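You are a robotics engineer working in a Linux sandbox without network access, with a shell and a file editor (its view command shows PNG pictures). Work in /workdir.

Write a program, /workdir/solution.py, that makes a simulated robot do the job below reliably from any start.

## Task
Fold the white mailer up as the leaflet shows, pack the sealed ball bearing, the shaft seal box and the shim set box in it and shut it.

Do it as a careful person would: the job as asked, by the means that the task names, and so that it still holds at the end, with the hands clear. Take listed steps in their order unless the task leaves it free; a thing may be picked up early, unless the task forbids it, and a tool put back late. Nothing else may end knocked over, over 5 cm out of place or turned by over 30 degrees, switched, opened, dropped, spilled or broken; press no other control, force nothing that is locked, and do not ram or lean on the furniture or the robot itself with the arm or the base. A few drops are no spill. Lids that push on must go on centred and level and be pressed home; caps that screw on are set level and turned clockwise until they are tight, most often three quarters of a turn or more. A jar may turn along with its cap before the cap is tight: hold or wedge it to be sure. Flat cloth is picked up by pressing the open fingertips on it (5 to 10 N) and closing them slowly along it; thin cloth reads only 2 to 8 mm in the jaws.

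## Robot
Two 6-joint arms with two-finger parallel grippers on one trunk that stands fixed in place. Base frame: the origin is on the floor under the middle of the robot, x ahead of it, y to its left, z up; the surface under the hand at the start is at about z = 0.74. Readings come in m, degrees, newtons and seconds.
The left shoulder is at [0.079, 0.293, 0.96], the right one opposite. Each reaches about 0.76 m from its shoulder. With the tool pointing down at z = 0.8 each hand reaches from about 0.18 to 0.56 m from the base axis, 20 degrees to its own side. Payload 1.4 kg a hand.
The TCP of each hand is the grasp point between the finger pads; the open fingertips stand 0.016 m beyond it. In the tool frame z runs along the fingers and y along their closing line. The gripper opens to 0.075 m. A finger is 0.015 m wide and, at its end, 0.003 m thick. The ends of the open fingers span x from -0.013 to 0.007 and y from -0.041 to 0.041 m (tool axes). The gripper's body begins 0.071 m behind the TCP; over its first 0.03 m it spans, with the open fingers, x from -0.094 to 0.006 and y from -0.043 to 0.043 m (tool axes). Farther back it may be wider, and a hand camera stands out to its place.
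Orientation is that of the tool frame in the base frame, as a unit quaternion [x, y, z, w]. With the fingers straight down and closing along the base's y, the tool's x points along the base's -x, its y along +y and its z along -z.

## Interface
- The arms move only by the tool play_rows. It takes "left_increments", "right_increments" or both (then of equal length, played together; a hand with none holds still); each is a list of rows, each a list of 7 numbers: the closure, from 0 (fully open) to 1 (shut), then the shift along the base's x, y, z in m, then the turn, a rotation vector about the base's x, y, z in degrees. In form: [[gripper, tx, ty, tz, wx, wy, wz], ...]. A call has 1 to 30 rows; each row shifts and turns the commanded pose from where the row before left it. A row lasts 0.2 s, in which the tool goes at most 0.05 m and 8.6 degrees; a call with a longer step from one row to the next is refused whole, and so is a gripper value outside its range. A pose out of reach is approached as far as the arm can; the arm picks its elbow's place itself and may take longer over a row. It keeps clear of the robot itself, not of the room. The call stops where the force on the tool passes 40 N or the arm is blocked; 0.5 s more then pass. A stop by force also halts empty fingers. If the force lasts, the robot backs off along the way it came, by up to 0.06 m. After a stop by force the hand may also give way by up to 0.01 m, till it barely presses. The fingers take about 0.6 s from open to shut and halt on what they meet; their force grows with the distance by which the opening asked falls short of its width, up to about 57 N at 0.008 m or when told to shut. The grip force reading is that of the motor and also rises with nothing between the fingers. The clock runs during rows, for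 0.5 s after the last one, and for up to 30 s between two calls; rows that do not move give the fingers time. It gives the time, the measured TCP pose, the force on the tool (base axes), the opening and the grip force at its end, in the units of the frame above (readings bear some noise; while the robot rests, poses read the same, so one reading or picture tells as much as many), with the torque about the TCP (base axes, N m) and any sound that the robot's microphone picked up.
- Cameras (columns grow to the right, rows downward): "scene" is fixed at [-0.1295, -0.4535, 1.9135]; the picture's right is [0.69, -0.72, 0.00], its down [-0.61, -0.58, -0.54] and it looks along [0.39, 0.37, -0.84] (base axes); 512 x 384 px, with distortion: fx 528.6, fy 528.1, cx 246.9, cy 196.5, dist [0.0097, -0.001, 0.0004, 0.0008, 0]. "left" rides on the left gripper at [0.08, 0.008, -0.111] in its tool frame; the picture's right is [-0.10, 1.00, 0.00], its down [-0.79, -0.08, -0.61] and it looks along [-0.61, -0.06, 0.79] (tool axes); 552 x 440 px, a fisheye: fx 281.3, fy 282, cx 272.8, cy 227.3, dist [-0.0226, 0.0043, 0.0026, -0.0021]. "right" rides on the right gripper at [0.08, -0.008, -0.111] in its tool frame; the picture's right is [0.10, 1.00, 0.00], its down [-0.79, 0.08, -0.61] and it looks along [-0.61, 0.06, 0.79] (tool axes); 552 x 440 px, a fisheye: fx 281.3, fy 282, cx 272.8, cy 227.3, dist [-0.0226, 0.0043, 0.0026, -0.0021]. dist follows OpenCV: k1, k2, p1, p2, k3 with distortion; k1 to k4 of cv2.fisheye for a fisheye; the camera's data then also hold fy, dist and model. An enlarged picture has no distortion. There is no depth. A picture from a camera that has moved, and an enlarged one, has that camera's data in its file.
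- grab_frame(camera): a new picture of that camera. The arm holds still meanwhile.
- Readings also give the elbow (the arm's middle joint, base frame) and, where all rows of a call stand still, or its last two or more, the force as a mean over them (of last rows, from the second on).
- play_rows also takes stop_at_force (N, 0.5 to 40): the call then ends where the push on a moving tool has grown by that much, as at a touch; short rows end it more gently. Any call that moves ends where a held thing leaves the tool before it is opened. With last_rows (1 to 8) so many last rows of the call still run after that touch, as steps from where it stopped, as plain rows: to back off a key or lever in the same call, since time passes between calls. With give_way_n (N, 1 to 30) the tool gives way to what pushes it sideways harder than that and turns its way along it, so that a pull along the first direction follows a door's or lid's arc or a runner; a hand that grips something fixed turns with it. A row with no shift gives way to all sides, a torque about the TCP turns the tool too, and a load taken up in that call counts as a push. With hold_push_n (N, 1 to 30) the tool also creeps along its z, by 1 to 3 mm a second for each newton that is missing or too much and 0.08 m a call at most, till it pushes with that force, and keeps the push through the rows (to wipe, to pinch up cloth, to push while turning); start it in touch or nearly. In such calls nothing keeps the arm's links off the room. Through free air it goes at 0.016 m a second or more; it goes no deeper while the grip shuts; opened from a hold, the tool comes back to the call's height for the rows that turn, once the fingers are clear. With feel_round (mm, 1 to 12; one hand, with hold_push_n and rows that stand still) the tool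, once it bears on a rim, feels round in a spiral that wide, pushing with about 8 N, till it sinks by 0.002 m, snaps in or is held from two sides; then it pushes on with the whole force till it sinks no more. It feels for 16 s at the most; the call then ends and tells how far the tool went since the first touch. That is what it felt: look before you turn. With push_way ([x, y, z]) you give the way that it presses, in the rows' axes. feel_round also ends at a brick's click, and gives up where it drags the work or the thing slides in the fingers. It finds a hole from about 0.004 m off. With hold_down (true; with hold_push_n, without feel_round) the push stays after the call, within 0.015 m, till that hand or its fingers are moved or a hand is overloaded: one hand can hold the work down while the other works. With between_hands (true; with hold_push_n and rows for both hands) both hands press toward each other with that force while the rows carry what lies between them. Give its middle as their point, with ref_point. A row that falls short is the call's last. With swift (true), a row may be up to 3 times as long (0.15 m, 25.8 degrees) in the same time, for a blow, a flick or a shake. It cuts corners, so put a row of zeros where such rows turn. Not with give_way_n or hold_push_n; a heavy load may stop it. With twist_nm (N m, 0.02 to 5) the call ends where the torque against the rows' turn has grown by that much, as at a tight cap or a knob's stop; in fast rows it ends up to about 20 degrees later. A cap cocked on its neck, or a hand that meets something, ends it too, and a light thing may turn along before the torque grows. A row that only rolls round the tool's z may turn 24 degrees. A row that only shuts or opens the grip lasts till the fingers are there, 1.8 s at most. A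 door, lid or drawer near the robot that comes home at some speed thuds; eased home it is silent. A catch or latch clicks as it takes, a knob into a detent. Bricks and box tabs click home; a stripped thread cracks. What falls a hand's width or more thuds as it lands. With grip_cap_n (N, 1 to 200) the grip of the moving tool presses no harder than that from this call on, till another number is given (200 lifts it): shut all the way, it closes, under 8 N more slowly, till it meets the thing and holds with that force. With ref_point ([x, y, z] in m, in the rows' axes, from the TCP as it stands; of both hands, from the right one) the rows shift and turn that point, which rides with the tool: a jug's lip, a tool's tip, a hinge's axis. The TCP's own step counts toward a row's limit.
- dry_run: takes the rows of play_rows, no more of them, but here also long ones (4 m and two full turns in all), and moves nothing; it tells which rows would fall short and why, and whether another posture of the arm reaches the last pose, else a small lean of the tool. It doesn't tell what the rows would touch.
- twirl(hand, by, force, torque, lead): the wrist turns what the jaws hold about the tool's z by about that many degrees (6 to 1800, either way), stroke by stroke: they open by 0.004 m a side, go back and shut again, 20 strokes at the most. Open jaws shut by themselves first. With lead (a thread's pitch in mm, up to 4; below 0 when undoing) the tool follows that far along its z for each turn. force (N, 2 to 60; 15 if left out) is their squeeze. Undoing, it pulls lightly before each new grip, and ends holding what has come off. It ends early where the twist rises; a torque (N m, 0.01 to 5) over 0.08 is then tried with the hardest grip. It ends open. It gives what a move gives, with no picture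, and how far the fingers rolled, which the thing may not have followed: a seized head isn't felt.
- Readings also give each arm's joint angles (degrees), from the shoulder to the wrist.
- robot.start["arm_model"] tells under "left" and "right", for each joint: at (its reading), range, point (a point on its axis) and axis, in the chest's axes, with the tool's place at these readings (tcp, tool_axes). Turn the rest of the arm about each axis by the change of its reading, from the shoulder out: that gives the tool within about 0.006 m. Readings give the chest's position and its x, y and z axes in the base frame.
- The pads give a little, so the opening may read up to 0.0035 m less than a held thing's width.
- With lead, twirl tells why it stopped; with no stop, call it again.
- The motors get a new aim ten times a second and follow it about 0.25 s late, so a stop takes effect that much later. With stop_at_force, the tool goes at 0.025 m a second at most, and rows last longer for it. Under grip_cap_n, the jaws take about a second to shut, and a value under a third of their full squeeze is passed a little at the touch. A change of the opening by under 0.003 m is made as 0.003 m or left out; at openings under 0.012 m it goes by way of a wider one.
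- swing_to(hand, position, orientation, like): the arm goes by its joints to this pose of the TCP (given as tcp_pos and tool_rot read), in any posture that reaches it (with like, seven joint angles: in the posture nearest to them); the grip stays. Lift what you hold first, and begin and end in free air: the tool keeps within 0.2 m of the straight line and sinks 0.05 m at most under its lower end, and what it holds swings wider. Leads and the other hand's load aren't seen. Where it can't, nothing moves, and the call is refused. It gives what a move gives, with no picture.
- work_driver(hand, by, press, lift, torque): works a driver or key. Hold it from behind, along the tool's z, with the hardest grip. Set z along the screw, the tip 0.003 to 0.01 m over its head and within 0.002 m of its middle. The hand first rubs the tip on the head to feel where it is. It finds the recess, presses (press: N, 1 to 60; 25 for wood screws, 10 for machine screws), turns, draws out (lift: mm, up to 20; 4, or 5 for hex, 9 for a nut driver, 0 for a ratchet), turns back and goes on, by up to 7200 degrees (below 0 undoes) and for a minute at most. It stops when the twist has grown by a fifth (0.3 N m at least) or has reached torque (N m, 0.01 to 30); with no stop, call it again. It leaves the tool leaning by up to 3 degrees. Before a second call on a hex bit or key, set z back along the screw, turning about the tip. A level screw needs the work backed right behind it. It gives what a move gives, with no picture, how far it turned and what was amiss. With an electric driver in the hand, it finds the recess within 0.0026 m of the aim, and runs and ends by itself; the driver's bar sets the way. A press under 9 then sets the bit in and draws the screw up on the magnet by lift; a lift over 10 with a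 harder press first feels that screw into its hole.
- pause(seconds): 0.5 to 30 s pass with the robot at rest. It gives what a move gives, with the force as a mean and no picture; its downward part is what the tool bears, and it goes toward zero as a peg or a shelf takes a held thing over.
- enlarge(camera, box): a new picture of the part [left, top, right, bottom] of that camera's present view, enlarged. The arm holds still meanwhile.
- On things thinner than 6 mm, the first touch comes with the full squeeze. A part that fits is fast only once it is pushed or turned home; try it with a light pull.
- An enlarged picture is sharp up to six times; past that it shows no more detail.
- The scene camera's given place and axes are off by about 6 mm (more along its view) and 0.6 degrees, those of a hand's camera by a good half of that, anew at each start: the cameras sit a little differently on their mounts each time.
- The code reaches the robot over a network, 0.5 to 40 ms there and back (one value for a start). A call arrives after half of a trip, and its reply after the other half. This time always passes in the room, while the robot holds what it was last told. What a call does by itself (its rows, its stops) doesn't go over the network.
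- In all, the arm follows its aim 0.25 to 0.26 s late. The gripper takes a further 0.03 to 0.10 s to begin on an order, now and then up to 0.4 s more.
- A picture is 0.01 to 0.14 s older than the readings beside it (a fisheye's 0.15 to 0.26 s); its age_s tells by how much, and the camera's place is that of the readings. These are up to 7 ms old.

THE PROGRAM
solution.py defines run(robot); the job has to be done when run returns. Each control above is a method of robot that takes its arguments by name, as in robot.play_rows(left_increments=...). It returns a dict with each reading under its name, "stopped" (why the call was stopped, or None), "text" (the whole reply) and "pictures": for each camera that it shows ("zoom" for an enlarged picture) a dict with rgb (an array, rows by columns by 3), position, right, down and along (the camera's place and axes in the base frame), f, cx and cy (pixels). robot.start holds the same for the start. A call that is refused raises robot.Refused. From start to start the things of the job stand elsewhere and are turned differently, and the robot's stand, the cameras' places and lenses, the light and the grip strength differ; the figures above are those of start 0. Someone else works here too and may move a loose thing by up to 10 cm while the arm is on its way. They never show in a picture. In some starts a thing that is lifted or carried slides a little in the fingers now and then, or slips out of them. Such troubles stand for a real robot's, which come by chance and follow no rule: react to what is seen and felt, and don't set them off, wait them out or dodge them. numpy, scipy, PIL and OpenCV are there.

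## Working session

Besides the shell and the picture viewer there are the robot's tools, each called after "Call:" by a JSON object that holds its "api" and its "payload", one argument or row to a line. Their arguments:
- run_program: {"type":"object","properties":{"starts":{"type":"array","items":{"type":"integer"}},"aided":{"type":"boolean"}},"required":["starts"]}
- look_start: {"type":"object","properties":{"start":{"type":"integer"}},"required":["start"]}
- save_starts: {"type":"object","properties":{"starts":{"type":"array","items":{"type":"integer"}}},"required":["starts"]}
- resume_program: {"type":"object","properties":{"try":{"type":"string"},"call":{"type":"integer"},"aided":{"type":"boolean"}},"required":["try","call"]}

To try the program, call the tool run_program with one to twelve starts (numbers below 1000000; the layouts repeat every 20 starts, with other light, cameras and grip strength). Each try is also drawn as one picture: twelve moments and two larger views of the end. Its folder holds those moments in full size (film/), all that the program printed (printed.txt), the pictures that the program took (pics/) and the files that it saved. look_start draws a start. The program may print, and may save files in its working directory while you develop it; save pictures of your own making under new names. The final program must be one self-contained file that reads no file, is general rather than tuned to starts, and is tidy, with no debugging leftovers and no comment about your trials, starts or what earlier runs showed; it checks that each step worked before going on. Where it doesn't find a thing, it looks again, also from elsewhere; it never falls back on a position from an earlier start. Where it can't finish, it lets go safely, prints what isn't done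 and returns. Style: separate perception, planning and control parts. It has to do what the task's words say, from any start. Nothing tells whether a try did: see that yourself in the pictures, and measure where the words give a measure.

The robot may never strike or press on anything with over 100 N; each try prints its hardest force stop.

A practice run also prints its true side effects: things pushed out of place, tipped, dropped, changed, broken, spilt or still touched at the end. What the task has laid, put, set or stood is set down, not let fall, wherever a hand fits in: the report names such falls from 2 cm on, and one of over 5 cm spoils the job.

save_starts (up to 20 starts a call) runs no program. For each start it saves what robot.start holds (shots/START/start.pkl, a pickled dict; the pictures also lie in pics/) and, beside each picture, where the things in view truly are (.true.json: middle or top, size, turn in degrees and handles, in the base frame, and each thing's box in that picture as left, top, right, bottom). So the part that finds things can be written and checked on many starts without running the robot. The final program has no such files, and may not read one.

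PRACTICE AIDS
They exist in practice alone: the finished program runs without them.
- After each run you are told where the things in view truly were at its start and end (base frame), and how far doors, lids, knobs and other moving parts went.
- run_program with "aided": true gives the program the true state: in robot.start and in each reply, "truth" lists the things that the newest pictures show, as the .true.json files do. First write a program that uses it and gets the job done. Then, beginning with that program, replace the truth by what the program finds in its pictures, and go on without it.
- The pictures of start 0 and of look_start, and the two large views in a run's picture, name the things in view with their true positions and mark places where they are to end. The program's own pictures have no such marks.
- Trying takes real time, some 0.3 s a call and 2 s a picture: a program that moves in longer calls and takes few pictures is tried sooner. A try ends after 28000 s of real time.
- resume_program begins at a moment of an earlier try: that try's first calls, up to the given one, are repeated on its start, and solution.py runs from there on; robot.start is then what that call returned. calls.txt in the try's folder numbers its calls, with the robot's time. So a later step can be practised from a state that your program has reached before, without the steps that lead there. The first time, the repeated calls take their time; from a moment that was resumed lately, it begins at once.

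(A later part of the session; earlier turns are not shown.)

```bash
cd /workdir && cat src/c_plan.py
```

```text
# ======================================================================================
# Planning
# ======================================================================================

OPEN = 75.0
DOWN = np.diag([-1.0, 1.0, -1.0])
MIRROR = np.diag([1.0, -1.0, 1.0, 1.0])
RIM = 65.7
U, V, Z = np.eye(3)

# One leg of a path: the pose, jaw opening (mm) and load (N, N m) to end with (None: as they are),
# the longest step (mm), the least number of rows, and whether to go by the joints.
Way = namedtuple("Way", "pose gap load step rows free", defaults=(None, None, None, 25, 1, False))
NO_LOAD = np.zeros(6)


def tool(yaw=0, out=0, lean=0):
    """The right hand pointing down, turned by yaw, with its wrist out to its side and leaning toward the robot."""
    return rot_y(-lean) @ rot_x(out) @ rot_z(yaw) @ DOWN


def spot(panel, angles, u, v, z=CARD / 2):
    """Where a point of the flat blank is at these fold angles (mm)."""
    return apply(panel_pose(panel, angles), np.array([u, v, z]) * MM) / MM


def crease_moment(length, angle):
    """What it takes to bend a crease of that length (mm) by an angle from its rest, in N m."""
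    return 1.2 * length * MM * np.clip(angle / 7, -1, 1)


def ramp(x, *pairs):
    return np.interp(x, *zip(*pairs))


def rolled(outer, turn):
    """The angles of the right side's creases when they have that turn in all."""
    top = ramp(turn - outer, (0, 0), (100, 80), (160, 90))
    return {"right outer wall": outer, "right wall top": top, "right inner wall": turn - outer - top}


def behind(rot, gap, inward):
    """The lower corner of the face of the open finger that pushes along inward."""
    return 7, -np.sign(rot[:, 1] @ inward) * gap / 2, 16


def foremost(rot, way):
    """The part of the shut fingertips that leads along a way."""
    x, y, _ = np.clip(12 * (way @ rot), -1, 1)
    return 1 + 6 * x, CARD * y, 16


class Station:
    """Paths on the mailer. They are written for the right hand and mirrored for the left."""

    def __init__(self, frame, hand):
        self.frame = frame
        self.flip = MIRROR if hand == "left" else np.eye(4)

    def pose(self, rot, place, point=TIP, carrier=np.eye(4)):
        """The pose that has a point of the tool at a place, perhaps on a panel that carries it."""
        local = pose(rot, (np.array(place, float) - rot @ np.array(point, float)) * MM)
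        return self.frame @ self.flip @ carrier @ local @ self.flip

    def way(self, rot, place, point=TIP, carrier=np.eye(4), push=None, at=None, twist=(0, 0, 0), **options):
        """A leg to that pose. The tool pushes (N) at its point, or at another place, and twists (N m)."""
        goal = self.pose(rot, place, point, carrier)
        if push is not None:
            frame = self.frame @ self.flip
            force = frame[:3, :3] @ np.array(push, float)
            where = apply(carrier, np.array(place) * MM) if at is None else np.array(at) * MM
            torque = frame[:3, :3] @ np.array(twist, float) * np.linalg.det(self.flip)
            options["load"] = np.r_[force, np.cross(apply(frame, where) - goal[:3, 3], force) + torque]
        return Way(goal, **options)

    # ---- Holding the card down

    def hold(self, u, v, rot, force, brace=0 * Z, z=CARD):
        """The way above a place, and the ways to press on it, braced against what the other hand will do."""
        place, point = np.array([u, v, z]), foremost(rot, -Z)
        return (self.way(rot, place + 12 * Z, point, gap=0),
                [self.way(rot, place, point, step=5), self.way(rot, place, point, push=-force * Z, rows=3),
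                 self.way(rot, place, point, push=brace - force * Z, rows=2)])

    # ---- Prying a flat panel up by the friction of a fingertip on its edge, then swinging it from behind

    def pry(self, rot, gap, edge, inward, crease, top, squeeze):
        """The way beside the edge, the ways to bear on it, the ways up along edge(angle), and the ways off."""
        point, flat = behind(rot, gap, inward), edge(0) * [1, 1, 0]
        bear = [self.way(rot, flat - 5 * inward - 5 * Z, point, step=4),
                self.way(rot, flat + 12 * inward - 4 * Z, point, rows=4),
                self.way(rot, flat + 14 * inward - Z, point, rows=4),
                self.way(rot, flat - 3 * Z, point, rows=4, push=squeeze * inward),
                self.way(rot, flat + Z, point, rows=4, push=squeeze * inward)]
        rise = []
        for angle in spaced(0, top, top / 10):
            across = unit(edge(angle + 1) - edge(angle))
            lift = crease_moment(crease, angle) * np.radians(1) / (np.linalg.norm(edge(angle + 1) - edge(angle)) * MM)
            rise.append(self.way(rot, edge(angle), point, push=lift * across + squeeze * (across[2] * inward - across @ inward * Z)))
        off = [self.way(rot, edge(0.55 * top), point, push=2 * inward, rows=3),
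               self.way(rot, edge(0.55 * top) - 14 * inward, point, load=NO_LOAD, rows=2)]
        return self.way(rot, flat - 5 * inward + 8 * Z, point, gap=gap), bear, rise, off

    def swing(self, rot, gap, hinge, inward, width, angle, effort=0, **options):
        """A finger behind a panel: the edge lies on the finger's face, from upright on its tip lies on the panel."""
        along, across = sind(angle) * Z - cosd(angle) * inward, cosd(angle) * Z + sind(angle) * inward
        place = np.array([*hinge, CARD / 2]) + width * along - CARD / 2 * across
        place += ramp(angle, (75, 10), (95, 0)) * unit(0.17 * inward - Z) - ramp(angle, (75, 0), (95, 13)) * along
        push = effort / (width * MM) * across + ramp(angle, (40, 2), (75, 0)) * inward
        return self.way(rot, place, behind(rot, gap, inward), gap=gap, **({"push": push} if effort else {}), **options)

    def wing_lift(self):
        rot, hinge, width = tool(0, 10, 20), (190, -86.8), 53.9

        def edge(angle):
            return spot("right lid wing", {"right lid wing": angle}, 190, -86.8 - width, 0)

        def way(angle, effort=0, more=0, **options):
            return self.swing(rot, 56, hinge, V, width + more, angle, effort * crease_moment(110, angle), **options)

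        under = [way(13, more=9, step=6), way(17, step=6)]
        away = [way(75, load=NO_LOAD, rows=2), way(45, step=15), way(35, more=25)]
        return self.pry(rot, 56, edge, V, 110, 42, 6), under, [way(a, 1) for a in spaced(17, 105, 7.5)], away

    def front_start(self, v=-60, press=24):
        """One fingertip stands on the floor behind the crease, the other nips the edge, and the hand rolls over the first."""
        def way(lean, span, z, press=0, effort=0, **options):
            rot, turn = tool(90, 8, lean), effort * crease_moment(190, 3 - lean)
            return self.way(rot, [-54, v, z], behind(rot, span, -U), twist=turn * V,
                            push=turn / 0.063 * (cosd(lean) * Z - sind(lean) * U) - press * Z, **options)

        stand = [way(4, OPEN, CARD, step=4), way(3, OPEN, CARD, press, rows=6)]
        nip = [way(3, 70, CARD, press, gap=0, rows=5), Way(rows=3)]
        roll = [way(lean, 69, CARD, press, 1) for lean in spaced(3, -43, 3.5)]
        off = [way(-22, 69, CARD, 15, rows=6), way(-22, OPEN, CARD, 6, gap=OPEN, rows=3), way(-22, OPEN, 20, load=NO_LOAD)]
        return way(4, OPEN, 12, gap=OPEN), stand, nip, roll, off

    def front_lift(self, start):
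        hinge, width = (-61.5, -70), 62.7

        def way(angle, effort=0, more=0, **options):
            rot, gap = tool(90, ramp(angle, (15, 8), (100, 35)), 10), ramp(angle, (50, 56), (110, 36))
            return self.swing(rot, gap, hinge, U, width + more, angle, effort * crease_moment(190, angle), **options)

        first = max(15, start - 9)
        under = [way(first - 3, more=9, step=6), way(first, step=6)]
        away = [way(a, (a - 75) / 80) for a in spaced(152, 80, 9)] + [way(70, load=NO_LOAD, rows=2), way(70, more=30)]
        return under, [way(a, 1) for a in spaced(first, 152, 6.6)], away

    # ---- The back wall, carried by the lid's wing with the lid folding back

    def on_wing(self, back, lid, wing, depth=17, effort=0, **options):
        wall, top = effort * crease_moment(190, back), effort * crease_moment(175, lid)
        carrier = panel_pose("right lid wing", {"back wall": back, "lid": lid, "right lid wing": wing})
        return self.way(rot_z(4) @ tool(0, 90), [170, -86.8 - depth, CARD / 2], carrier=carrier,
                        push=(cosd(back) * Z - sind(back) * U) * (wall - top) / 0.063, twist=-top * V,
                        at=[61.5 + 63 * cosd(back), -60, 63 * sind(back)], **options)

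    def back_fold(self, angles):
        wall, lid, wing = (angles[name] for name in ("back wall", "lid", "right lid wing"))

        def way(angle):
            fade, bend = ramp(angle, (wall, 1), (wall + 45, 0)), ramp([angle, wall], (40, 0), (75, -32), (152, -108))
            return self.on_wing(angle, bend[0] + fade * (lid - bend[1]), 35 + fade * (wing - 35), effort=1, step=15)

        reach = [self.on_wing(wall, lid, wing + 8, 85, gap=24), self.on_wing(wall, lid, wing + 3, 58), self.on_wing(wall, lid, wing, step=8)]
        back = [self.on_wing(152 - 66 * t, -108 + 52 * t, 35, effort=1 - t, step=15) for t in spaced(0, 1, 0.1)]
        away = [Way(load=NO_LOAD, rows=2), Way(gap=34, rows=3), self.on_wing(86, -56, 35, 85, step=15)]
        return reach, [way(angle) for angle in spaced(wall, 152, 5)], back + away

    # ---- An ear pinched and twisted, far enough to spring back to a right angle

    def on_ear(self, wall, wall_angle, angle, back=0, turn=0, tilt=0, effort=0, **options):
        sign, ear = -1 if wall == "front" else 1, f"right {wall} ear"
        rot = np.array([[0, 0, -sign], [-sign, 0, 0], [0, 1, 0]]) @ rot_y(0 if wall == "front" else -35)
        return self.way(rot_x(turn) @ rot_y(-tilt) @ rot, [sign * (61.5 + 42), -94.8 - 34, CARD / 2 - tilt / 8],
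                        (1 + turn / 4, 0, 16 + back), panel_pose(ear, {wall + " wall": wall_angle, ear: angle}),
                        push=0 * Z, twist=-sign * effort * crease_moment(57, angle) * Z, **options)

    def ear_twist(self, wall, wall_angle, start):
        """A front ear is met turned, to spare the wrist's range; a back ear tilted, to pass the lid's wing."""
        first, tilt, gap = (max(start, 18), 0, 56) if wall == "front" else (start, 20, 26)

        def way(angle, back=0, **options):
            return self.on_ear(wall, wall_angle + tilt * ramp(angle, (start, 0.4), (50, 0)), angle, back, **options)

        reach = [self.on_ear(wall, wall_angle, start, back, start - first, tilt, gap=gap, step=10) for back in (38, 0)]
        return (reach, way(first, gap=0, rows=6), [way(a, effort=1) for a in spaced(first, 152, 6.4)],
                [way(a, effort=(a - 86) / 66) for a in spaced(152, 86, 6.4)] + [Way(gap=24, rows=2), way(86, 45, step=15)])

    def steady(self, wall_angle, ear_angle):
        """A back ear pinched and drawn down: it stands the back wall upright against the weight of the lid."""
        reach = [self.on_ear("back", wall_angle, ear_angle, back, gap=26, step=10) for back in (38, 0)]
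        draw = [self.on_ear("back", angle, ear_angle) for angle in spaced(wall_angle, 89, 3)]
        return reach, [Way(gap=0, rows=4), *draw, Way(rows=2)], [Way(gap=24, rows=3), self.on_ear("back", 87, ear_angle, 45, step=15)]

    # ---- A side wall rolled in: one finger turns the inner wall over, the other comes to back the outer wall

    def side_lift(self):
        def edge(turn):
            return spot("right inner wall", rolled(0.35 * turn, turn), 0, -228.9, 0)

        return self.pry(tool(0, 10, 8), 56, edge, V, 180, 75, 5)

    def on_side(self, turn):
        """The inner fingertip on the inner wall, when the side's three creases have that turn in all."""
        angles = rolled(ramp(turn, (25, 6), (47, 14), (75, 33), (125, 82), (145, 90)), turn)
        depth = ramp(turn, (65, 40), (110, 43), (135, 44), (180, 44), (245, 55), (270, 52))
        tip = spot("right inner wall", angles, -8, -168 - depth, 0)
        if turn < 65:
            tip = spot("right inner wall", angles, -8, -228.9, 0) + 21 * (cosd(65) * V - sind(65) * Z)
        out = ramp(turn, (150, 45), (180, 40), (215, 15), (248, -5), (270, 0))
        span = (tip[1] + 99.6) / cosd(out) + 55 * sind(max(0, -out))
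        gap = ramp(turn, (70, 0), (135, 74), (168, 74), (180, min(74, span)))
        across = np.array([0, sind(turn), cosd(turn)])
        push = ramp(turn, (25, 1), (115, 1.3), (135, 3)) * across if turn < 180 else -3 * Z
        return self.way(tool(0, out, 8), tip, (1, gap / 2, 16), gap=gap, push=push)

    def side_roll(self, sprung):
        """The ways under the side, those that raise it, that turn its inner wall down, and that close it.

        A side that has sprung back is raised by the outer finger, as its inner wall is bent over already."""
        def low(v, z, gap=0, **options):
            return self.way(tool(0, 45, 8), [-8, v, z], (1, -gap / 2, 16), gap=gap, **options)

        if sprung:
            over, under = 195, [low(-172, 66, 74), low(-138, 32, 74, step=8)]
            rise = [*(low(v, 31, 74, push=4 * V) for v in spaced(-138, -100, 5)), self.on_side(over)._replace(rows=6)]
        else:
            over, under = 167, [low(-250, 24), low(-236, 9, step=8), low(-219, 9, step=8)]
            rise = [*map(self.on_side, spaced(20, over, 7))]
        return under, rise, [*map(self.on_side, spaced(over, 240, 7))], [*map(self.on_side, spaced(240, 270, 4))]

    def astride_side(self, z, **options):
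        return self.way(tool(0, 0, 8), [-8, -95, z], **options)

    def side_stroke(self, squeeze):
        """The jaws let the double wall open and shut it again, and drag it down all the while: so its tabs find their slots."""
        way = self.astride_side
        return ([way(10, push=-10 * Z, rows=3), Way(gap=25, rows=3), way(8, load=NO_LOAD, rows=2), way(36, step=8), Way(rows=2)],
                [way(35, gap=0), way(24, push=-squeeze * Z, rows=9), way(12, push=-2.2 * squeeze * Z, rows=6)])

    def side_press(self):
        """The way above the double wall, and the ways to press its top home."""
        def way(z, **options):
            return self.way(tool(90), [0, -93, z], **options)

        return way(78, gap=0), [way(67, step=4), way(66, push=-21 * Z, rows=5), Way(rows=2)]

    def on_front(self, z=42, **options):
        """The jaws astride the front wall of the finished tray."""
        return self.way(tool(90, 20), [-61.5, -35, z], **options)

    # ---- The lid's wings and its tuck, each pinched and twisted

    def wing_twist(self, angles, start, first, last):
        """The tool meets the wing at the first angle that its wrist allows, and turns it on to the last."""
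        first, rest = max(start, first), max(0.58 * last, first)

        def way(angle, depth=20, turn=0, effort=0, **options):
            carrier = panel_pose("right lid wing", {**angles, "right lid wing": angle})
            return self.way(rot_x(-turn) @ rot_z(-20) @ tool(0, 90), [192 - depth / 3, -86.8 - depth, CARD / 2 - turn / 5],
                            carrier=carrier, push=0 * Z, twist=-effort * crease_moment(110, 90) * carrier[:3, 0], **options)

        return ([way(start, depth, first - start, gap=36, step=12) for depth in (70, 20)], way(first, gap=0, rows=5),
                [way(a, effort=1) for a in spaced(first, last, 6.4)],
                [way(a, effort=(a - rest) / (last - rest)) for a in spaced(last, rest, 6.4)] + [Way(gap=26, rows=2), way(rest, 70, step=15)])

    def tuck_twist(self, angles):
        """An open finger draws the lid up by the tuck's edge, till the tuck stands between the jaws."""
        wall, start = angles["back wall"], angles["back wall"] + angles["lid"]

        def at(slope, angle, reach):
            return spot("tuck", {"back wall": wall, "lid": slope - wall, "tuck": angle}, 244 + reach, -20)

        def draw(slope, beyond=-3, **options):
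            rot, down = tool(90, 35, 4), sind(4) * U - cosd(4) * Z
            place = at(slope, angles["tuck"], 56.6) + beyond * U + ramp(slope, (27, 17), (42, 24), (75, 38)) * down
            return self.way(rot, place, behind(rot, OPEN, -U), gap=OPEN, **options)

        def twist(slope, angle, bend=0, lift=0, reach=18, **options):
            across, turn = cosd(slope) * Z - sind(slope) * U, bend * crease_moment(165, 90)
            return self.way(tool(90, 35, slope + angle - 90), at(slope, angle, reach), at=at(slope, angle, 0), twist=-turn * V,
                            push=(lift * crease_moment(175, 90) - turn) / 0.119 * across, **options)

        slopes = spaced(start, max(78, start + 5), 4)
        return (draw(start, 12), [draw(a, push=1.3 * (cosd(a) * Z - sind(a) * U) - 1.5 * U) for a in slopes],
                twist(74, 24, gap=0, rows=8),
                [twist(ramp(a, (24, 74), (116, 54)), a, 1) for a in spaced(24, 116, 7)] + [Way(rows=7)]
                + [twist(54 + 52 * t, 116 - 54 * t, 1 - t, t) for t in spaced(0, 1, 0.1)] + [Way(rows=10)],
                [twist(a, 62) for a in spaced(106, 82, 6)] + [Way(gap=40, rows=3), twist(82, 62, reach=80)])

    # ---- The lid shut by the open jaws: the far finger draws it over, the near one bends the tuck in

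    def on_lid(self, slope, reach, lean, gap=OPEN, off=0 * Z, push=0 * Z, **options):
        """The far fingertip on the lid, that far (mm) from the tuck's crease, and near the hand that holds the box."""
        rot, place = tool(90, 30, lean), spot("lid", {"back wall": 90, "lid": slope - 90}, 244 - reach, 40, 0)
        return self.way(rot, place + off, behind(rot, gap, -U), gap=gap, push=push, **options)

    def astride(self, slope, angle, reach, off=0, **options):
        """The near fingertip on the tuck as well."""
        angles = {"back wall": 90, "lid": slope - 90, "tuck": angle}
        span = spot("lid", angles, 244 - reach, 0, 0) - spot("tuck", angles, 244 + ramp(angle, (90, 38), (130, 34)), 0, -off)
        return self.on_lid(slope, reach, np.degrees(np.arctan2(span[2], span[0])), np.linalg.norm(span), **options)

    def lid_tuck(self, start, rest):
        """The way behind the lid, the ways that bend the tuck, those that put it in behind the front wall, and the last push."""
        over, low = max(start, 115), max(start, 136)

        def draw(slope, beyond=0):
            return self.on_lid(slope, ramp(slope, (85, 0), (100, 14)), ramp(slope, (75, 0), (115, -18), (145, 10)),
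                               off=beyond * U - ramp(slope, (85, 17), (100, 0)) * Z, push=ramp(slope, (start, 0), (over + 1, -1.2)) * U)

        def bend(angle):
            return self.astride(over, angle, ramp(angle, (rest, 14), (128, 40)),
                                push=ramp(angle, (rest, -1), (90, 1), (128, 1.5)) * U - ramp(angle, (rest, 0), (128, 6)) * Z)

        def lower(slope):
            return self.astride(slope, 128, 40, push=ramp(slope, (115, 1.5), (128, -0.5), (136, 0)) * U - ramp(slope, (130, 6), (140, 4)) * Z)

        return (draw(start, 14),
                [*map(draw, spaced(start, over, 4)), self.astride(over, rest, 14, 9, push=-U, rows=4),
                 *map(bend, [*spaced(rest, 128, 6), 128, 128]), *map(lower, spaced(over, low, 3.5))],
                [*map(lower, spaced(low, 163, 3.4)),
                 *(self.on_lid(slope, 40, lean, gap, push=-4.5 * Z) for slope, gap, lean in ((164, 38, 26), (165, 44, 15), (167, 52, 7), (169, OPEN, 2))),
                 *(self.on_lid(slope, 40, -2, push=-5 * Z) for slope in spaced(169, 180, 2.8))],
                [self.on_lid(180, 40, -2, push=-14 * Z, rows=4)])

    # ---- The parts

    def set_down(self, part, grasp, lean):
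        """The ways past the lid and over the box's wall, those down to its floor and along it, and the way out."""
        rot = tool(0, 0, lean) if part.across else tool(90, lean)
        taken = self.flip @ inverse(self.frame) @ grasp @ self.flip
        lowered, slid = part.places

        def way(v, z, u=2, rot=rot, **options):
            return self.way(rot, [u, v, z + GRIP_HEIGHT], **options)

        return ([way(-215, CARRY, -10, taken[:3, :3]), way(-205, CARRY, -10), way(-155, RIM + 16), way(lowered, RIM + 16), Way(rows=2)],
                [way(lowered, 14, step=14), way(lowered, 7, step=3), way(slid, 7, step=3), way(slid, CARD + 1, step=2), Way(rows=2)],
                way(slid, RIM + 20, step=14))


GRIP_HEIGHT = 6
CARRY = 28


def raised(p, height):
    return pose(place=height * MM * Z) @ p


def grasps(part, place):
    """The poses in which the jaws can take a part, each with its lean."""
    for turn in np.arange(0, 360, part.symmetry):
        for lean in (10, 18, 26):
            rot = rot_z(heading(place) + turn) @ tool(0, 0, lean)
            yield pose(rot, place[:3, 3] + GRIP_HEIGHT * MM * Z - rot @ np.array(TIP) * MM), lean


def aside(lean, place):
    """The ways that carry a part to a place on the table and set it down there, and the way up from it."""
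    rot = tool(0, 0, lean)
    down = pose(rot, place + GRIP_HEIGHT * MM * Z - rot @ np.array(TIP) * MM)
    return [Way(raised(down, CARRY)), Way(rows=2)], [Way(raised(down, 8), step=8), Way(raised(down, 1), step=2), Way(rows=2)], Way(raised(down, 55))


def patch(frame, *bounds):
    """The plots of the ground that lie in a rectangle of a frame: u from and to, v from and to."""
    uv = (GROUND - frame[:2, 3] / MM) @ frame[:2, :2]
    return ((uv > bounds[::2]) & (uv < bounds[1::2])).all(-1)


def under_blank(frame, margin=0):
    plots = (OUTLINE.label((GROUND - frame[:2, 3] / MM) @ frame[:2, :2]) < 255).astype(np.uint8)
    return cv2.dilate(plots, np.ones((1 + 2 * round(margin / PLOT),) * 2)) > 0


def under_part(part, place, margin):
    length, width = np.array(part.size[:2]) / 2 + margin
    return patch(place, -length, length, -width, width)


def first_place(table):
    """Where the blank lies while its back wall is folded: in front of the robot, and short of what stands behind it."""
    ahead = GROUND[:, 0, 0]
    blocked = (table[:, abs(GROUND[0, :, 1]) < 110].mean(1) < 0.6) & (ahead > 560)
    return pose(place=[np.clip(ahead[blocked].min(initial=1000) - 312, 285, 325) * MM, 0, TABLE])


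# Where it lies while the tray is folded, and where the tray stands while its lid is.
SECOND_PLACE = pose(place=[0.374, 0, TABLE])
LAST_PLACE = pose(rot_z(-2.5), [0.355, -0.004, TABLE])


def between(start, goal):
    """The frames through which the mailer slides."""
    distance, angle = apart(start, goal)
    return [blend(start, goal, t) for t in (0, *spaced(0, 1, 1 / max(3, distance / 0.012, angle / 3)))]


def swept(start, place):
    """The plots that the blank passes on its way to a place."""
    return np.any([under_blank(blend(start, place, t)) for t in np.linspace(0, 1, 16)], 0)


def wing_work(place):
    """The plots that the right hand needs at the lid's wing."""
    return patch(place, 160, 270, -215, 0)


def tray_work(place):
    """The plots that the blank and the hands need while the tray is folded, and that lie under its lid."""
    return under_blank(place) | patch(place, -30, 60, -275, 275) | patch(place, -125, 300, -178, 178)


def free_place(part, lean, near, shoulder, needed, table, others):
    """Where a part is best set aside, lying lengthwise: within reach, clear of the work, of the table's edges and of others."""
    def share(plots, length, width):
        return cv2.blur(plots.astype(np.float32), (round(width / PLOT) | 1, round(length / PLOT) | 1))

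    length, width = np.array(part.size[:2]) + 24
    far = np.maximum(0, np.linalg.norm(GROUND - shoulder[:2] / MM, axis=-1) - 505) + np.maximum(0, 287 + 2 * lean - GROUND[..., 0])
    cost = (3000 * share(needed | ~table, length, width) + 6000 * share(others, length, 105) + 300 * share(~table, 150, 150)
            + 5 * far + 0.15 * np.linalg.norm(GROUND - near[:2] / MM, axis=-1))
    return np.r_[GROUND.reshape(-1, 2)[cost.argmin()] * MM, TABLE]


def crowding(grasp, others):
    """How much of the room for the open fingers is taken."""
    return sum((patch(pose(rot_z(heading(grasp)), grasp[:3, 3]), -22, 14, side - 14, side + 14) & others).sum() for side in (-42, 42))


def slide(hand, frames, u, v, rot, force):
    """The ways of a fingertip that presses on the blank and takes it through these frames."""
    ways = [Station(frame, hand).hold(u, v, rot, force)[1][1]._replace(rows=1) for frame in frames]
    for before, way in zip(ways, ways[1:]):
        way.load[:3] += 0.55 * force * unit(way.pose[:3, 3] - before.pose[:3, 3] + 1e-6 * Z)
    return ways[1:] + [ways[-1]._replace(rows=3)]


# Where the right hand stands over the mailer to look at it.
VANTAGE = tool(20, 0, 0), (-25, -135, 170)
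LID_VANTAGE = tool(75, 15, 15), (70, -170, 200)
SHUT_VANTAGE = tool(85, 32, 5), (-15, -150, 190)

# Where the right hand stands (turn, place in mm) to see the blank and learn its arm's errors.
SURVEY = [(tool(0, 0, 6), (310, -125, 980)), (tool(10, 10, 25), (480, -130, 880)), (tool(0, 50, 0), (420, -150, 860)),
          (tool(-45, 5, 0), (370, -130, 850)), (tool(25, 10, 8), (370, -220, 830)), (tool(90, 35, 10), (370, -110, 850)),
          (tool(90, 5, -5), (290, -160, 830)), (tool(30, 0, -10), (340, -130, 880))]

# Where it stands to search the table.
SEARCH = [(tool(0, 5, 15), (430, -250, 930)), (tool(10, 10, 30), (520, -190, 940)), (tool(0, 5, 0), (310, -270, 930)),
          (tool(0, 0, 10), (400, -120, 960)), (tool(-20, 20, 20), (480, -330, 900))]
```

```bash
cd /workdir && cat src/d_arms.py src/e_eyes.py
```

```text
# ======================================================================================
# Control
# ======================================================================================


class Trouble(Exception):
    """A step that did not work and cannot be mended."""


class Arm:
    """What one arm is asked to do, and the corrections that make it do so."""

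    def __init__(self, hand, start):
        self.hand = hand
        self.chain = Chain(start["arm_model"][hand], np.array(start["chest position"]))
        self.errors = Errors(self.chain)
        self.gap = OPEN
        self.lost = False
        self.restart(start)

    def restart(self, reply):
        """Takes up the arm where it stands."""
        self.q = read_joints(reply, self.hand)
        self.command = read_pose(reply, self.hand)
        self.side = np.zeros(6)
        self.trim = np.zeros(6)
        self.load = NO_LOAD
        self.trail = []

    def rewind(self, command, q, load, gap):
        """Takes up the arm at a row that it could not quite reach."""
        self.command, self.q, self.load, self.gap, self.lost = command, q, load, gap, True

    def true_pose(self, q):
        return self.errors.true_pose(q, self.chain.sag(q, self.load))

    def joints_for(self, goal, near, load=NO_LOAD):
        return self.errors.joints_for(goal, near, self.chain.sag(near, load))

    def give(self, load):
        """How far a load would move the free hand."""
        jac = self.chain.jacobian(self.q)[1]
        return jac[:3] @ (jac.T @ load * (1 / STIFFNESS + FLEX))

    def step_to(self, q, load):
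        """The commands that bring the joints to q against their friction, with a load on the tool."""
        side = np.clip(self.side + (q - self.q) / np.radians(0.15), -1, 1)
        self.trim = self.trim * (1 - abs(side - self.side) / 3)
        self.q, self.load, self.side = q, load, side
        weight, work = self.chain.torques(q, load)
        aim = q + (FRICTION + GEAR_FRICTION * abs(weight - work)) * side - DROOP * weight + self.trim + work / STIFFNESS
        goal = self.chain.forward(np.clip(aim, self.chain.limits[:, 0] + 0.01, self.chain.limits[:, 1] - 0.01))
        distance, angle = apart(self.command, goal)
        count = int(max(distance / 0.048, angle / 8.4)) + 1
        start, rows = self.command, []
        for i in range(count):
            aim = blend(start, goal, (i + 1) / count)
            turn = np.degrees(log_rot(aim[:3, :3] @ self.command[:3, :3].T))
            rows.append([np.clip(1 - self.gap / OPEN, 0, 1), *(aim[:3, 3] - self.command[:3, 3]), *turn])
            self.command = aim
            self.trail.append((aim, q, load, self.gap))
        return rows

    def rows_for(self, ways):
        rows = []
        for way in ways:
            start, q, gap, load = self.true_pose(self.q), self.q, self.gap, self.load
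            goal = start if way.pose is None else way.pose
            new_gap = gap if way.gap is None else way.gap
            new_load = load if way.load is None else way.load
            distance, angle = apart(start, goal)
            count = int(np.ceil(max(distance / (way.step * MM), angle / 6.5, way.rows, 1) - 0.05))
            if way.free:
                end = self.joints_for(goal, self.seed_for(goal))[0]
                count = max(count, int(np.ceil(abs(end - q).max() / np.radians(6.5))))
            for i in range(1, count + 1):
                t = i / count
                self.gap = gap + (new_gap - gap) * t
                share = load + (new_load - load) * t
                if way.free:
                    self.trim = self.trim * (1 - t)
                    joints = q + (end - q) * t
                else:
                    joints = self.joints_for(blend(start, goal, t), self.q, share)[0]
                rows += self.step_to(joints, share)
        return rows

    def retrace(self, trail):
        """The rows that take up the rest of a path that was cut short."""
        rows = []
        for _, q, load, self.gap in trail:
            rows += self.step_to(q, load)
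        return rows

    def strain(self, goal):
        """How ill a pose suits the arm: out of reach, near a joint's end, or with the camera at the robot's plank."""
        q, miss = self.joints_for(goal, self.seed_for(goal))
        room = np.degrees(np.minimum(q - self.chain.limits[:, 0], self.chain.limits[:, 1] - q))
        plank = apply(goal, [[0.096, 0, -0.124], [-0.094, 0, -0.088]])[:, 0].min() < 0.18
        stretch = np.maximum(0, 1 - room[2] / 35)
        return miss / MM + np.maximum(0, 1 - room / 15).sum() + stretch + abs(q[5]) / 10 + 10 * plank

    def seed_for(self, goal):
        """The posture from which the goal is reached best."""
        seeds = [np.r_[self.chain.home[:5], roll] for roll in np.radians([-80, 0, 80])]
        return min((self.chain.solve(goal, seed) for seed in seeds), key=lambda found: round(found[1], 4))[0]


class Arms:
    """Moves both arms along paths of true poses."""

    def __init__(self, robot):
        self.robot = robot
        self.reply = robot.start
        self.clicks = 0
        self.arm = {hand: Arm(hand, robot.start) for hand in HANDS}

    def where(self, hand):
        return self.arm[hand].true_pose(read_joints(self.reply, hand))

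    def aim(self, hand):
        return self.arm[hand].true_pose(self.arm[hand].q)

    def opening(self, hand):
        return self.reply[hand + "_gripper_width"] / MM

    def move(self, paths, **options):
        """Plays a list of ways for each hand, both at once."""
        return self.play({hand: self.arm[hand].rows_for(ways) for hand, ways in paths.items()}, **options)

    def play(self, rows, carrying=False, **options):
        """Plays rows, and tells whether all of them ran.

        It goes on after a row that falls a little short, and, unless a part is carried, after card has left the jaws."""
        count = max(len(part) for part in rows.values())
        trails = {hand: self.arm[hand].trail[-len(part):] for hand, part in rows.items()}
        for hand, part in rows.items():
            self.arm[hand].trail = []
            part += [[part[-1][0], 0, 0, 0, 0, 0, 0]] * (count - len(part))
        for first in range(0, count, 30):
            chunk = {hand + "_increments": [[float(x) for x in row] for row in part[first:first + 30]]
                     for hand, part in rows.items()}
            self.reply = self.robot.play_rows(**chunk, **options)
            self.clicks += str(self.reply.get("heard")).count("click")
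            short = re.search(r"out of reach.*?row (\d+)(?:.*?short by ([\d.]+) m)?", self.reply["text"])
            if self.reply["stopped"]:
                row = re.search(r"row (\d+)", self.reply["text"])
                done = min(first + (int(row[1]) if row else 30), count - 1)
                for arm in self.arm.values():
                    arm.restart(self.reply)
                    arm.lost = True
                go_on = not carrying and "left the tool" in self.reply["stopped"]
            elif short:
                done = first + int(short[1])
                for hand, trail in trails.items():
                    self.arm[hand].rewind(*trail[min(done, len(trail)) - 1])
                go_on = float(short[2] or 1) < 0.01
            else:
                continue
            if not go_on or done == count:
                return go_on
            return self.play({hand: self.arm[hand].retrace(trail[min(done, len(trail) - 1):]) for hand, trail in trails.items()},
                             carrying=carrying, **options)
        return True

    def follow(self, hand, ways, chunk=3, hold=0):
        """Plays a path against creases in short calls, and holds its end for some seconds.

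        While the hand lags, the planned load is scaled up and the aim runs ahead; far behind, the path waits."""
        effort, lead, ahead = 1.0, 0.0, Z
        places = [apply(p, np.array(TIP) * MM) for p in [self.aim(hand)] + [way.pose for way in ways]]
        legs = []
        for way, step in zip(ways, np.diff(places, axis=0)):
            ahead = unit(step) if np.linalg.norm(step) > 0.5 * MM else ahead
            legs.append((way, ahead))
        parts = [legs[i:i + chunk] for i in range(0, len(legs), chunk)]
        for part in parts + [[(ways[-1]._replace(rows=7), ahead)]] * round(hold / 2):
            for _ in range(4):
                aims = [way._replace(pose=pose(place=lead * MM * ahead) @ way.pose, load=way.load * effort) for way, ahead in part]
                if not self.move({hand: aims}):
                    return False
                way, ahead = part[-1]
                lag = apply(way.pose - self.where(hand), np.array(TIP) * MM) @ ahead / MM
                swing = 0.3 * self.arm[hand].give(way.load) @ ahead / MM
                gain = 0.6 * lag / (swing ** 2 + 3 ** 2)
                effort = np.clip(effort + gain * 0.3 * swing, 0.5, 2.2)
                lead = np.clip(lead + gain * 3 ** 2, -10, 12)
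                part = [(way._replace(rows=2), ahead)]
                if lag < 9:
                    break
            else:
                return False
        return True

    def track(self, hand, ways, axes):
        """Plays a path whose loads are guesses: along some axes they are corrected by what the fingertips miss."""
        arm, more = self.arm[hand], np.zeros(6)
        for first in range(0, len(ways), 2):
            self.move({hand: [way._replace(load=way.load + more) for way in ways[first:first + 2]]})
            miss = apply(self.aim(hand) - self.where(hand), np.array(TIP) * MM)
            give = np.column_stack([arm.give(load) for load in np.eye(6)[axes]])
            more[axes] = np.clip(more[axes] + 0.6 * np.linalg.solve(give[axes], miss[axes]), -7, 7)

    def resume(self, hand):
        """Makes the command of a free hand known again after a call was cut short."""
        arm = self.arm[hand]
        if not arm.lost:
            return
        standing = self.reply
        try:
            self.reply = self.robot.swing_to(hand=hand, position=standing[hand + "_tcp_pos"],
                                             orientation=standing[hand + "_tool_rot"], like=standing[hand + "_joint angles"])
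        except self.robot.Refused:
            return
        arm.restart(standing)
        arm.lost = False

    def settle(self, *hands, within=1.5):
        """Trims the joints of free hands till they stand where they are meant to."""
        for _ in range(3):
            rows = {}
            for hand in hands:
                arm = self.arm[hand]
                if np.linalg.norm(apply(self.where(hand) - self.aim(hand), np.array(TIP) * MM)) < within * MM:
                    continue
                miss = arm.q - read_joints(self.reply, hand)
                off = abs(miss) >= np.radians(0.17)
                pulling = np.sign(miss) * arm.side > 0.99
                arm.trim = arm.trim + np.where(off, miss * np.where(pulling, 0.9, 0.3), 0)
                arm.side = np.where(off, np.sign(miss), arm.side)
                rows[hand] = arm.step_to(arm.q, arm.load) + arm.step_to(arm.q, arm.load)
            if not rows:
                return
            self.play(rows)

    def wait(self, seconds):
        self.reply = self.robot.pause(seconds=seconds)


class Eyes:
    """What is known of the mailer, the parts and the table, kept up to date with the hand cameras."""

    def __init__(self, arms):
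        self.arms = arms
        self.white = {}
        self.frame = None
        self.angles = {name: 0.0 for name in PANELS if name != "floor"}
        self.parts = {}
        self.packed = set()
        self.table = None
        self.views = []

    def shoot(self, hand):
        picture = self.arms.robot.grab_frame(camera=hand)["pictures"][hand]
        arm, q = self.arms.arm[hand], read_joints(self.arms.reply, hand)
        self.white.setdefault(hand, white_of(picture))
        return Shot(hand, q, arm.chain.sag(q), View(picture, inverse(arm.chain.forward(q)) @ camera_pose(picture), self.white[hand]))

    def view(self, shot):
        """A picture, placed where the camera truly was."""
        errors = self.arms.arm[shot.hand].errors
        return shot.lens.placed(errors.true_pose(shot.q, shot.sag) @ shot.lens.place @ errors.camera)

    def sight_blank(self, shot):
        """Where a camera sees the flat blank, in its own frame, or None."""
        view = self.view(shot)
        best = max((fit([view], frame, {}, {}, (0.01, 0.01), (20, 4), (30, 20, 14, 9, 5, 3, 2))
                    for frame in (find_blank(view), self.frame) if frame is not None), key=lambda found: found.matched)
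        if best.matched < 90 or best.spread[3:6].max() > 2.5:
            return None
        blank = inverse(best.views[0].place) @ best.frame
        if self.frame is None:
            self.frame = view.place @ blank
        return blank

    def learn(self, sightings):
        """Corrects both arms by pictures with the blank in them, maps the table, and tells whether the pictures agree."""
        seen = [(shot, blank) for shot, blank in sightings if blank is not None]
        if any(sum(shot.hand == hand for shot, _ in seen) < 5 for hand in HANDS):
            return False
        errors, self.frame, scatter = calibrate({hand: arm.chain for hand, arm in self.arms.arm.items()}, seen, self.frame)
        if scatter > 2:
            return False
        for hand in HANDS:
            self.arms.arm[hand].errors = errors[hand]
        views = [self.view(shot) for shot, _ in sightings]
        self.table = bare_table(views) | under_blank(self.frame, 8)
        for part in PARTS:
            if self.sight(part, views):
                self.table |= under_part(part, self.parts[part], 12)
        return True

    def look(self, expect):
        """Updates the mailer and the parts from new pictures, and tells whether they showed the mailer.

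        expect holds the angles that the last step should have left."""
        views = [self.view(self.shoot(hand)) for hand in HANDS]
        found = read_mailer(views, self.frame, self.angles, expect)
        frame = self.frame
        for _ in range(3):
            if merit(found) < 0.25:
                frame = find_mailer(views, frame, {**self.angles, **expect})
                found = max(found, read_mailer(views, frame, self.angles, expect), key=merit)
        if merit(found) < 0.2 or found.matched < 120 or found.spread[:2].max() > 2.5:
            return False
        self.frame, self.angles, self.views = found.frame, found.angles, found.views
        for part in PARTS:
            if part not in self.packed:
                self.sight(part, views)
        return True

    def sight(self, part, views):
        """Notes where a part lies if a picture shows all of it, and tells whether one does."""
        place, score = max((find_part(view, part) for view in views), key=lambda found: found[1])
        if score > 0.72:
            self.parts[part] = place
        return score > 0.72

    def others(self, part):
        """The plots of the table on which the other parts lie."""
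        plots = np.zeros(GROUND.shape[:2], bool)
        for other, place in self.parts.items():
            if other != part:
                plots |= under_part(other, place, 0)
        return plots

    def in_box(self, part):
        """Whether the last look showed the colour of a part inside the mailer."""
        u, v = np.meshgrid(np.arange(-56, 57, 2), np.arange(-86, 87, 2))
        points = apply(self.frame, np.stack([u, v, np.full(u.shape, CARD + part.size[2])], -1) * MM)
        return sum(read_at(view.tinted(part.colour), view.project(points)).sum() for view in self.views) > 25
```

```bash
cd /workdir && cat src/a_geometry.py
```

```text
"""Folds the white mailer, packs the three parts in it and shuts it.

The file has four parts: geometry, perception, planning and control.
Poses are 4 x 4 matrices in metres. Places on the mailer are in millimetres in its own frame:
the origin is under the middle of its floor, u runs toward the lid, v to the left and z up.
"""
import copy
import re
from collections import namedtuple
from functools import partial

import cv2
import numpy as np
from scipy.optimize import least_squares
from scipy.spatial.transform import Rotation

# ======================================================================================
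# Geometry
# ======================================================================================

HANDS = ("left", "right")
OTHER = {"left": "right", "right": "left"}
SIGN = {"left": 1, "right": -1}
MM = 1e-3
TABLE = 0.74
TIP = (1, 0, 16)


def unit(v):
    v = np.asarray(v, float)
    return v / np.linalg.norm(v)


def exp_rot(vector):
    return cv2.Rodrigues(np.asarray(vector, float).reshape(3))[0]


def log_rot(rot):
    return Rotation.from_matrix(rot).as_rotvec()


def rot_x(degrees):
    return exp_rot([np.radians(degrees), 0, 0])


def rot_y(degrees):
    return exp_rot([0, np.radians(degrees), 0])


def rot_z(degrees):
    return exp_rot([0, 0, np.radians(degrees)])


def sind(degrees):
    return np.sin(np.radians(degrees))


def cosd(degrees):
    return np.cos(np.radians(degrees))


def pose(rot=np.eye(3), place=(0, 0, 0)):
    out = np.eye(4)
    out[:3, :3], out[:3, 3] = rot, place
    return out


def inverse(p):
    return pose(p[:3, :3].T, -p[:3, :3].T @ p[:3, 3])


def apply(p, points):
    return np.asarray(points, float) @ p[:3, :3].T + p[:3, 3]


def blend(a, b, t):
    rot = exp_rot(t * log_rot(b[:3, :3] @ a[:3, :3].T)) @ a[:3, :3]
    return pose(rot, a[:3, 3] * (1 - t) + b[:3, 3] * t)


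def apart(a, b):
    """The distance (m) and the angle (degrees) between two poses."""
    return np.linalg.norm(b[:3, 3] - a[:3, 3]), np.degrees(np.linalg.norm(log_rot(b[:3, :3] @ a[:3, :3].T)))


def nearest_rotation(matrix):
    u, _, vt = np.linalg.svd(matrix)
    return u @ vt


def heading(p):
    return np.degrees(np.arctan2(p[1, 0], p[0, 0]))


def spaced(start, end, step):
    """Evenly spaced values after start, up to and with end."""
    return np.linspace(start, end, max(1, int(np.ceil(abs(end - start) / step))) + 1)[1:]


# ---- The arms

JOINTS = [0, 1, 3, 4, 5, 6]
STIFFNESS = np.array([75, 75, 75, 10, 10, 10.0])
FRICTION = np.radians([0.42, 0.6, 0.75, 0.95, 1.05, 0.75])
GEAR_FRICTION = np.radians([0.06, 0.1, 0.06, 0.2, 0.2, 0.2])
DROOP = np.radians([0, 0.026, 0.025, 0, 0, 0])
FLEX = np.radians([0.03, 0.03, 0.08, 1.0, 1.0, 0.8])
STRAIGHT_ELBOW = np.radians(25)


class Chain:
    """The kinematics of one arm."""

    def __init__(self, model, chest):
        self.home = np.radians(np.array(model["at"])[JOINTS])
        self.limits = np.radians(np.array(model["range"])[JOINTS])
        self.limits[2, 0] = max(self.limits[2, 0], STRAIGHT_ELBOW)
        self.points = np.array(model["point"])[JOINTS] + chest
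        self.axes = np.array([unit(model["axis"][j]) for j in JOINTS])
        self.tool = pose(nearest_rotation(np.array(model["tool_axes"]).T), np.array(model["tcp"]) + chest)

    def links(self, q):
        """The tool's pose, and a point on each joint's axis with that axis."""
        rot, shift = np.eye(3), np.zeros(3)
        points, axes = np.empty((6, 3)), np.empty((6, 3))
        for j in range(6):
            points[j], axes[j] = rot @ self.points[j] + shift, rot @ self.axes[j]
            rot = rot @ exp_rot(self.axes[j] * (q[j] - self.home[j]))
            shift = points[j] - rot @ self.points[j]
        return pose(rot, shift) @ self.tool, points, axes

    def forward(self, q):
        return self.links(q)[0]

    def jacobian(self, q):
        tool, points, axes = self.links(q)
        return tool, np.vstack([np.cross(axes, tool[:3, 3] - points).T, axes.T])

    def solve(self, goal, q):
        """The joint angles near q that come closest to the goal, and how far they miss it."""
        weight = np.array([1, 1, 1, 0.2, 0.2, 0.2])
        low, high = self.limits[:, 0] + 0.04, self.limits[:, 1] - 0.04
        for _ in range(40):
            tool, jac = self.jacobian(q)
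            miss = np.r_[goal[:3, 3] - tool[:3, 3], log_rot(goal[:3, :3] @ tool[:3, :3].T)] * weight
            if np.linalg.norm(miss) < 3e-5:
                break
            jac = jac * weight[:, None]
            step = np.linalg.solve(jac.T @ jac + 1e-5 * np.eye(6), jac.T @ miss)
            held = ((q <= low) & (step < 0)) | ((q >= high) & (step > 0))
            if held.any():
                jac = jac * ~held
                step = np.linalg.solve(jac.T @ jac + 1e-5 * np.eye(6), jac.T @ miss)
            q = np.clip(q + step * min(1, 0.4 / max(1e-9, abs(step).max())), low, high)
        return q, np.linalg.norm(miss)

    def torques(self, q, load):
        """The torques on the joints from the arm's weight, and those with which the tool exerts a load."""
        tool, points, axes = self.links(q)
        centres = np.array([points[0], (points[1] + points[2]) / 2, (points[2] + points[3]) / 2,
                            points[3], points[4], apply(tool, [-0.04, 0, -0.1])])
        masses = np.array([0, 1.5, 1.0, 0.45, 0.4, 0.7])
        outer = np.cumsum(masses[::-1])[::-1]
        lever = np.cumsum((centres * masses[:, None])[::-1], 0)[::-1] - outer[:, None] * points
        weight = 9.81 * (lever[:, 0] * axes[:, 1] - lever[:, 1] * axes[:, 0])
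        return weight, np.cross(axes, tool[:3, 3] - points) @ load[:3] + axes @ load[3:]

    def sag(self, q, load=np.zeros(6)):
        """How far each joint bends beyond its reading."""
        weight, work = self.torques(q, load)
        return FLEX * (weight - work)


class Errors:
    """How an arm truly differs from its readings: at its joints, its foot, its tool and its camera (degrees, mm)."""

    DOUBT = np.array([0.7, 0.7, 0.7, 2.5, 2.5, 2.5] + [10, 10, 5, 0.3, 1] + [1, 1, 2] + [2.5] * 3 + [0.35] * 3)

    def __init__(self, chain, x=0 * DOUBT):
        self.chain = chain
        self.joints = np.radians(x[:6])
        self.foot = pose(exp_rot(np.radians([*x[9:11], 0])), chain.points[0] + x[6:9] * MM) @ pose(place=-chain.points[0])
        self.tool = pose(place=x[11:14] * MM)
        self.camera = pose(exp_rot(np.radians(x[17:])), x[14:17] * MM)

    def true_pose(self, q, sag):
        return self.foot @ self.chain.forward(q + self.joints + sag) @ self.tool

    def joints_for(self, goal, near, sag):
        q, miss = self.chain.solve(inverse(self.foot) @ goal @ inverse(self.tool), near + self.joints + sag)
        return q - self.joints - sag, miss


def read_pose(reply, hand):
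    return pose(Rotation.from_quat(reply[hand + "_tool_rot"]).as_matrix(), reply[hand + "_tcp_pos"])


def read_joints(reply, hand):
    return np.radians(np.array(reply[hand + "_joint angles"])[JOINTS])


# ---- The mailer: its panels as they lie in the flat blank (mm)

CARD = 2.6
Panel = namedtuple("Panel", "parent hinge axis outline")


def mirrored(outline):
    return [(u, -v) for u, v in outline][::-1]


def make_panels():
    ear = [(64.6, 94.8), (122, 94.8), (120.1, 127.5), (106, 152.3), (69, 152.3), (64.6, 148.2)]
    wing = [(127.2, 86.8), (237.4, 86.8), (218.3, 140.7), (176.6, 140.7), (161.8, 132), (150.8, 124.2),
            (139.6, 114.2), (132.6, 105.2), (128.4, 96.2)]
    front = [(-61.5, 95), (-124.2, 95), (-124.2, 11.5), (-119, 10.2), (-115, 6.4), (-113.3, 0.5)]
    tuck = [(300.6, 60.6), (298.8, 69.2), (293.8, 76.6), (286.6, 81.2), (278.4, 82.7), (244, 82.7)]
    panels = {
        "floor": Panel(None, None, None, [(-61.5, -98.3), (61.5, -98.3), (61.5, 98.3), (-61.5, 98.3)]),
        "front wall": Panel("floor", (-61.5, 0), (0, 1), front + mirrored(front)),
        "back wall": Panel("floor", (61.5, 0), (0, -1), [(61.5, -95), (124.8, -95), (124.8, 95), (61.5, 95)]),
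        "lid": Panel("back wall", (124.8, 0), (0, -1), [(124.8, -87.3), (244, -87.3), (244, 87.3), (124.8, 87.3)]),
        "tuck": Panel("lid", (244, 0), (0, -1), tuck + mirrored(tuck)),
    }
    for side, sign in SIGN.items():
        for name, parent, hinge, outline in (
                ("front ear", "front wall", 94.8, [(-u, v) for u, v in ear][::-1]),
                ("back ear", "back wall", 94.8, ear),
                ("outer wall", "floor", 98.3,
                 [(-61.5, 98.3), (61.5, 98.3), (62.8, 104.5), (62.8, 161.4), (-62.8, 161.4), (-62.8, 104.5)]),
                ("wall top", side + " outer wall", 161.4, [(-58.6, 161.4), (58.6, 161.4), (58.5, 168), (-58.5, 168)]),
                ("inner wall", side + " wall top", 168, [(-58.5, 168), (58.5, 168), (55.8, 228.9), (-55.8, 228.9)]),
                ("lid wing", "lid", 86.8, wing)):
            panels[side + " " + name] = Panel(parent, (0, sign * hinge), (sign, 0),
                                              outline if sign > 0 else mirrored(outline))
    return panels


PANELS = make_panels()


def hinge_pose(name, angle):
    panel = PANELS[name]
    if panel.parent is None:
        return np.eye(4)
    rot = exp_rot(np.radians(angle) * np.array([*panel.axis, 0.0]))
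    hinge = np.array([*panel.hinge, CARD / 2]) * MM
    return pose(rot, hinge - rot @ hinge)


def panel_pose(name, angles):
    """Takes points of the flat blank to where a panel carries them at these fold angles."""
    if name is None:
        return np.eye(4)
    return panel_pose(PANELS[name].parent, angles) @ hinge_pose(name, angles.get(name, 0))


# ---- The parts

# A part: its hand, size (mm), the angle after which it looks the same, the squeeze (N) that it takes,
# whether the jaws stand across the box to pack it, and the v at which it is lowered and let go.
Part = namedtuple("Part", "name colour hand size symmetry squeeze across places")
PARTS = [Part("shim set box", "yellow", "right", (70, 40, 17), 180, 10, True, (-40, -40)),
         Part("shaft seal box", "purple", "right", (50, 50, 18), 90, 10, False, (14, -14)),
         Part("sealed ball bearing", "blue", "left", (55, 55, 20), 15, 25, False, (-49, -53))]
```

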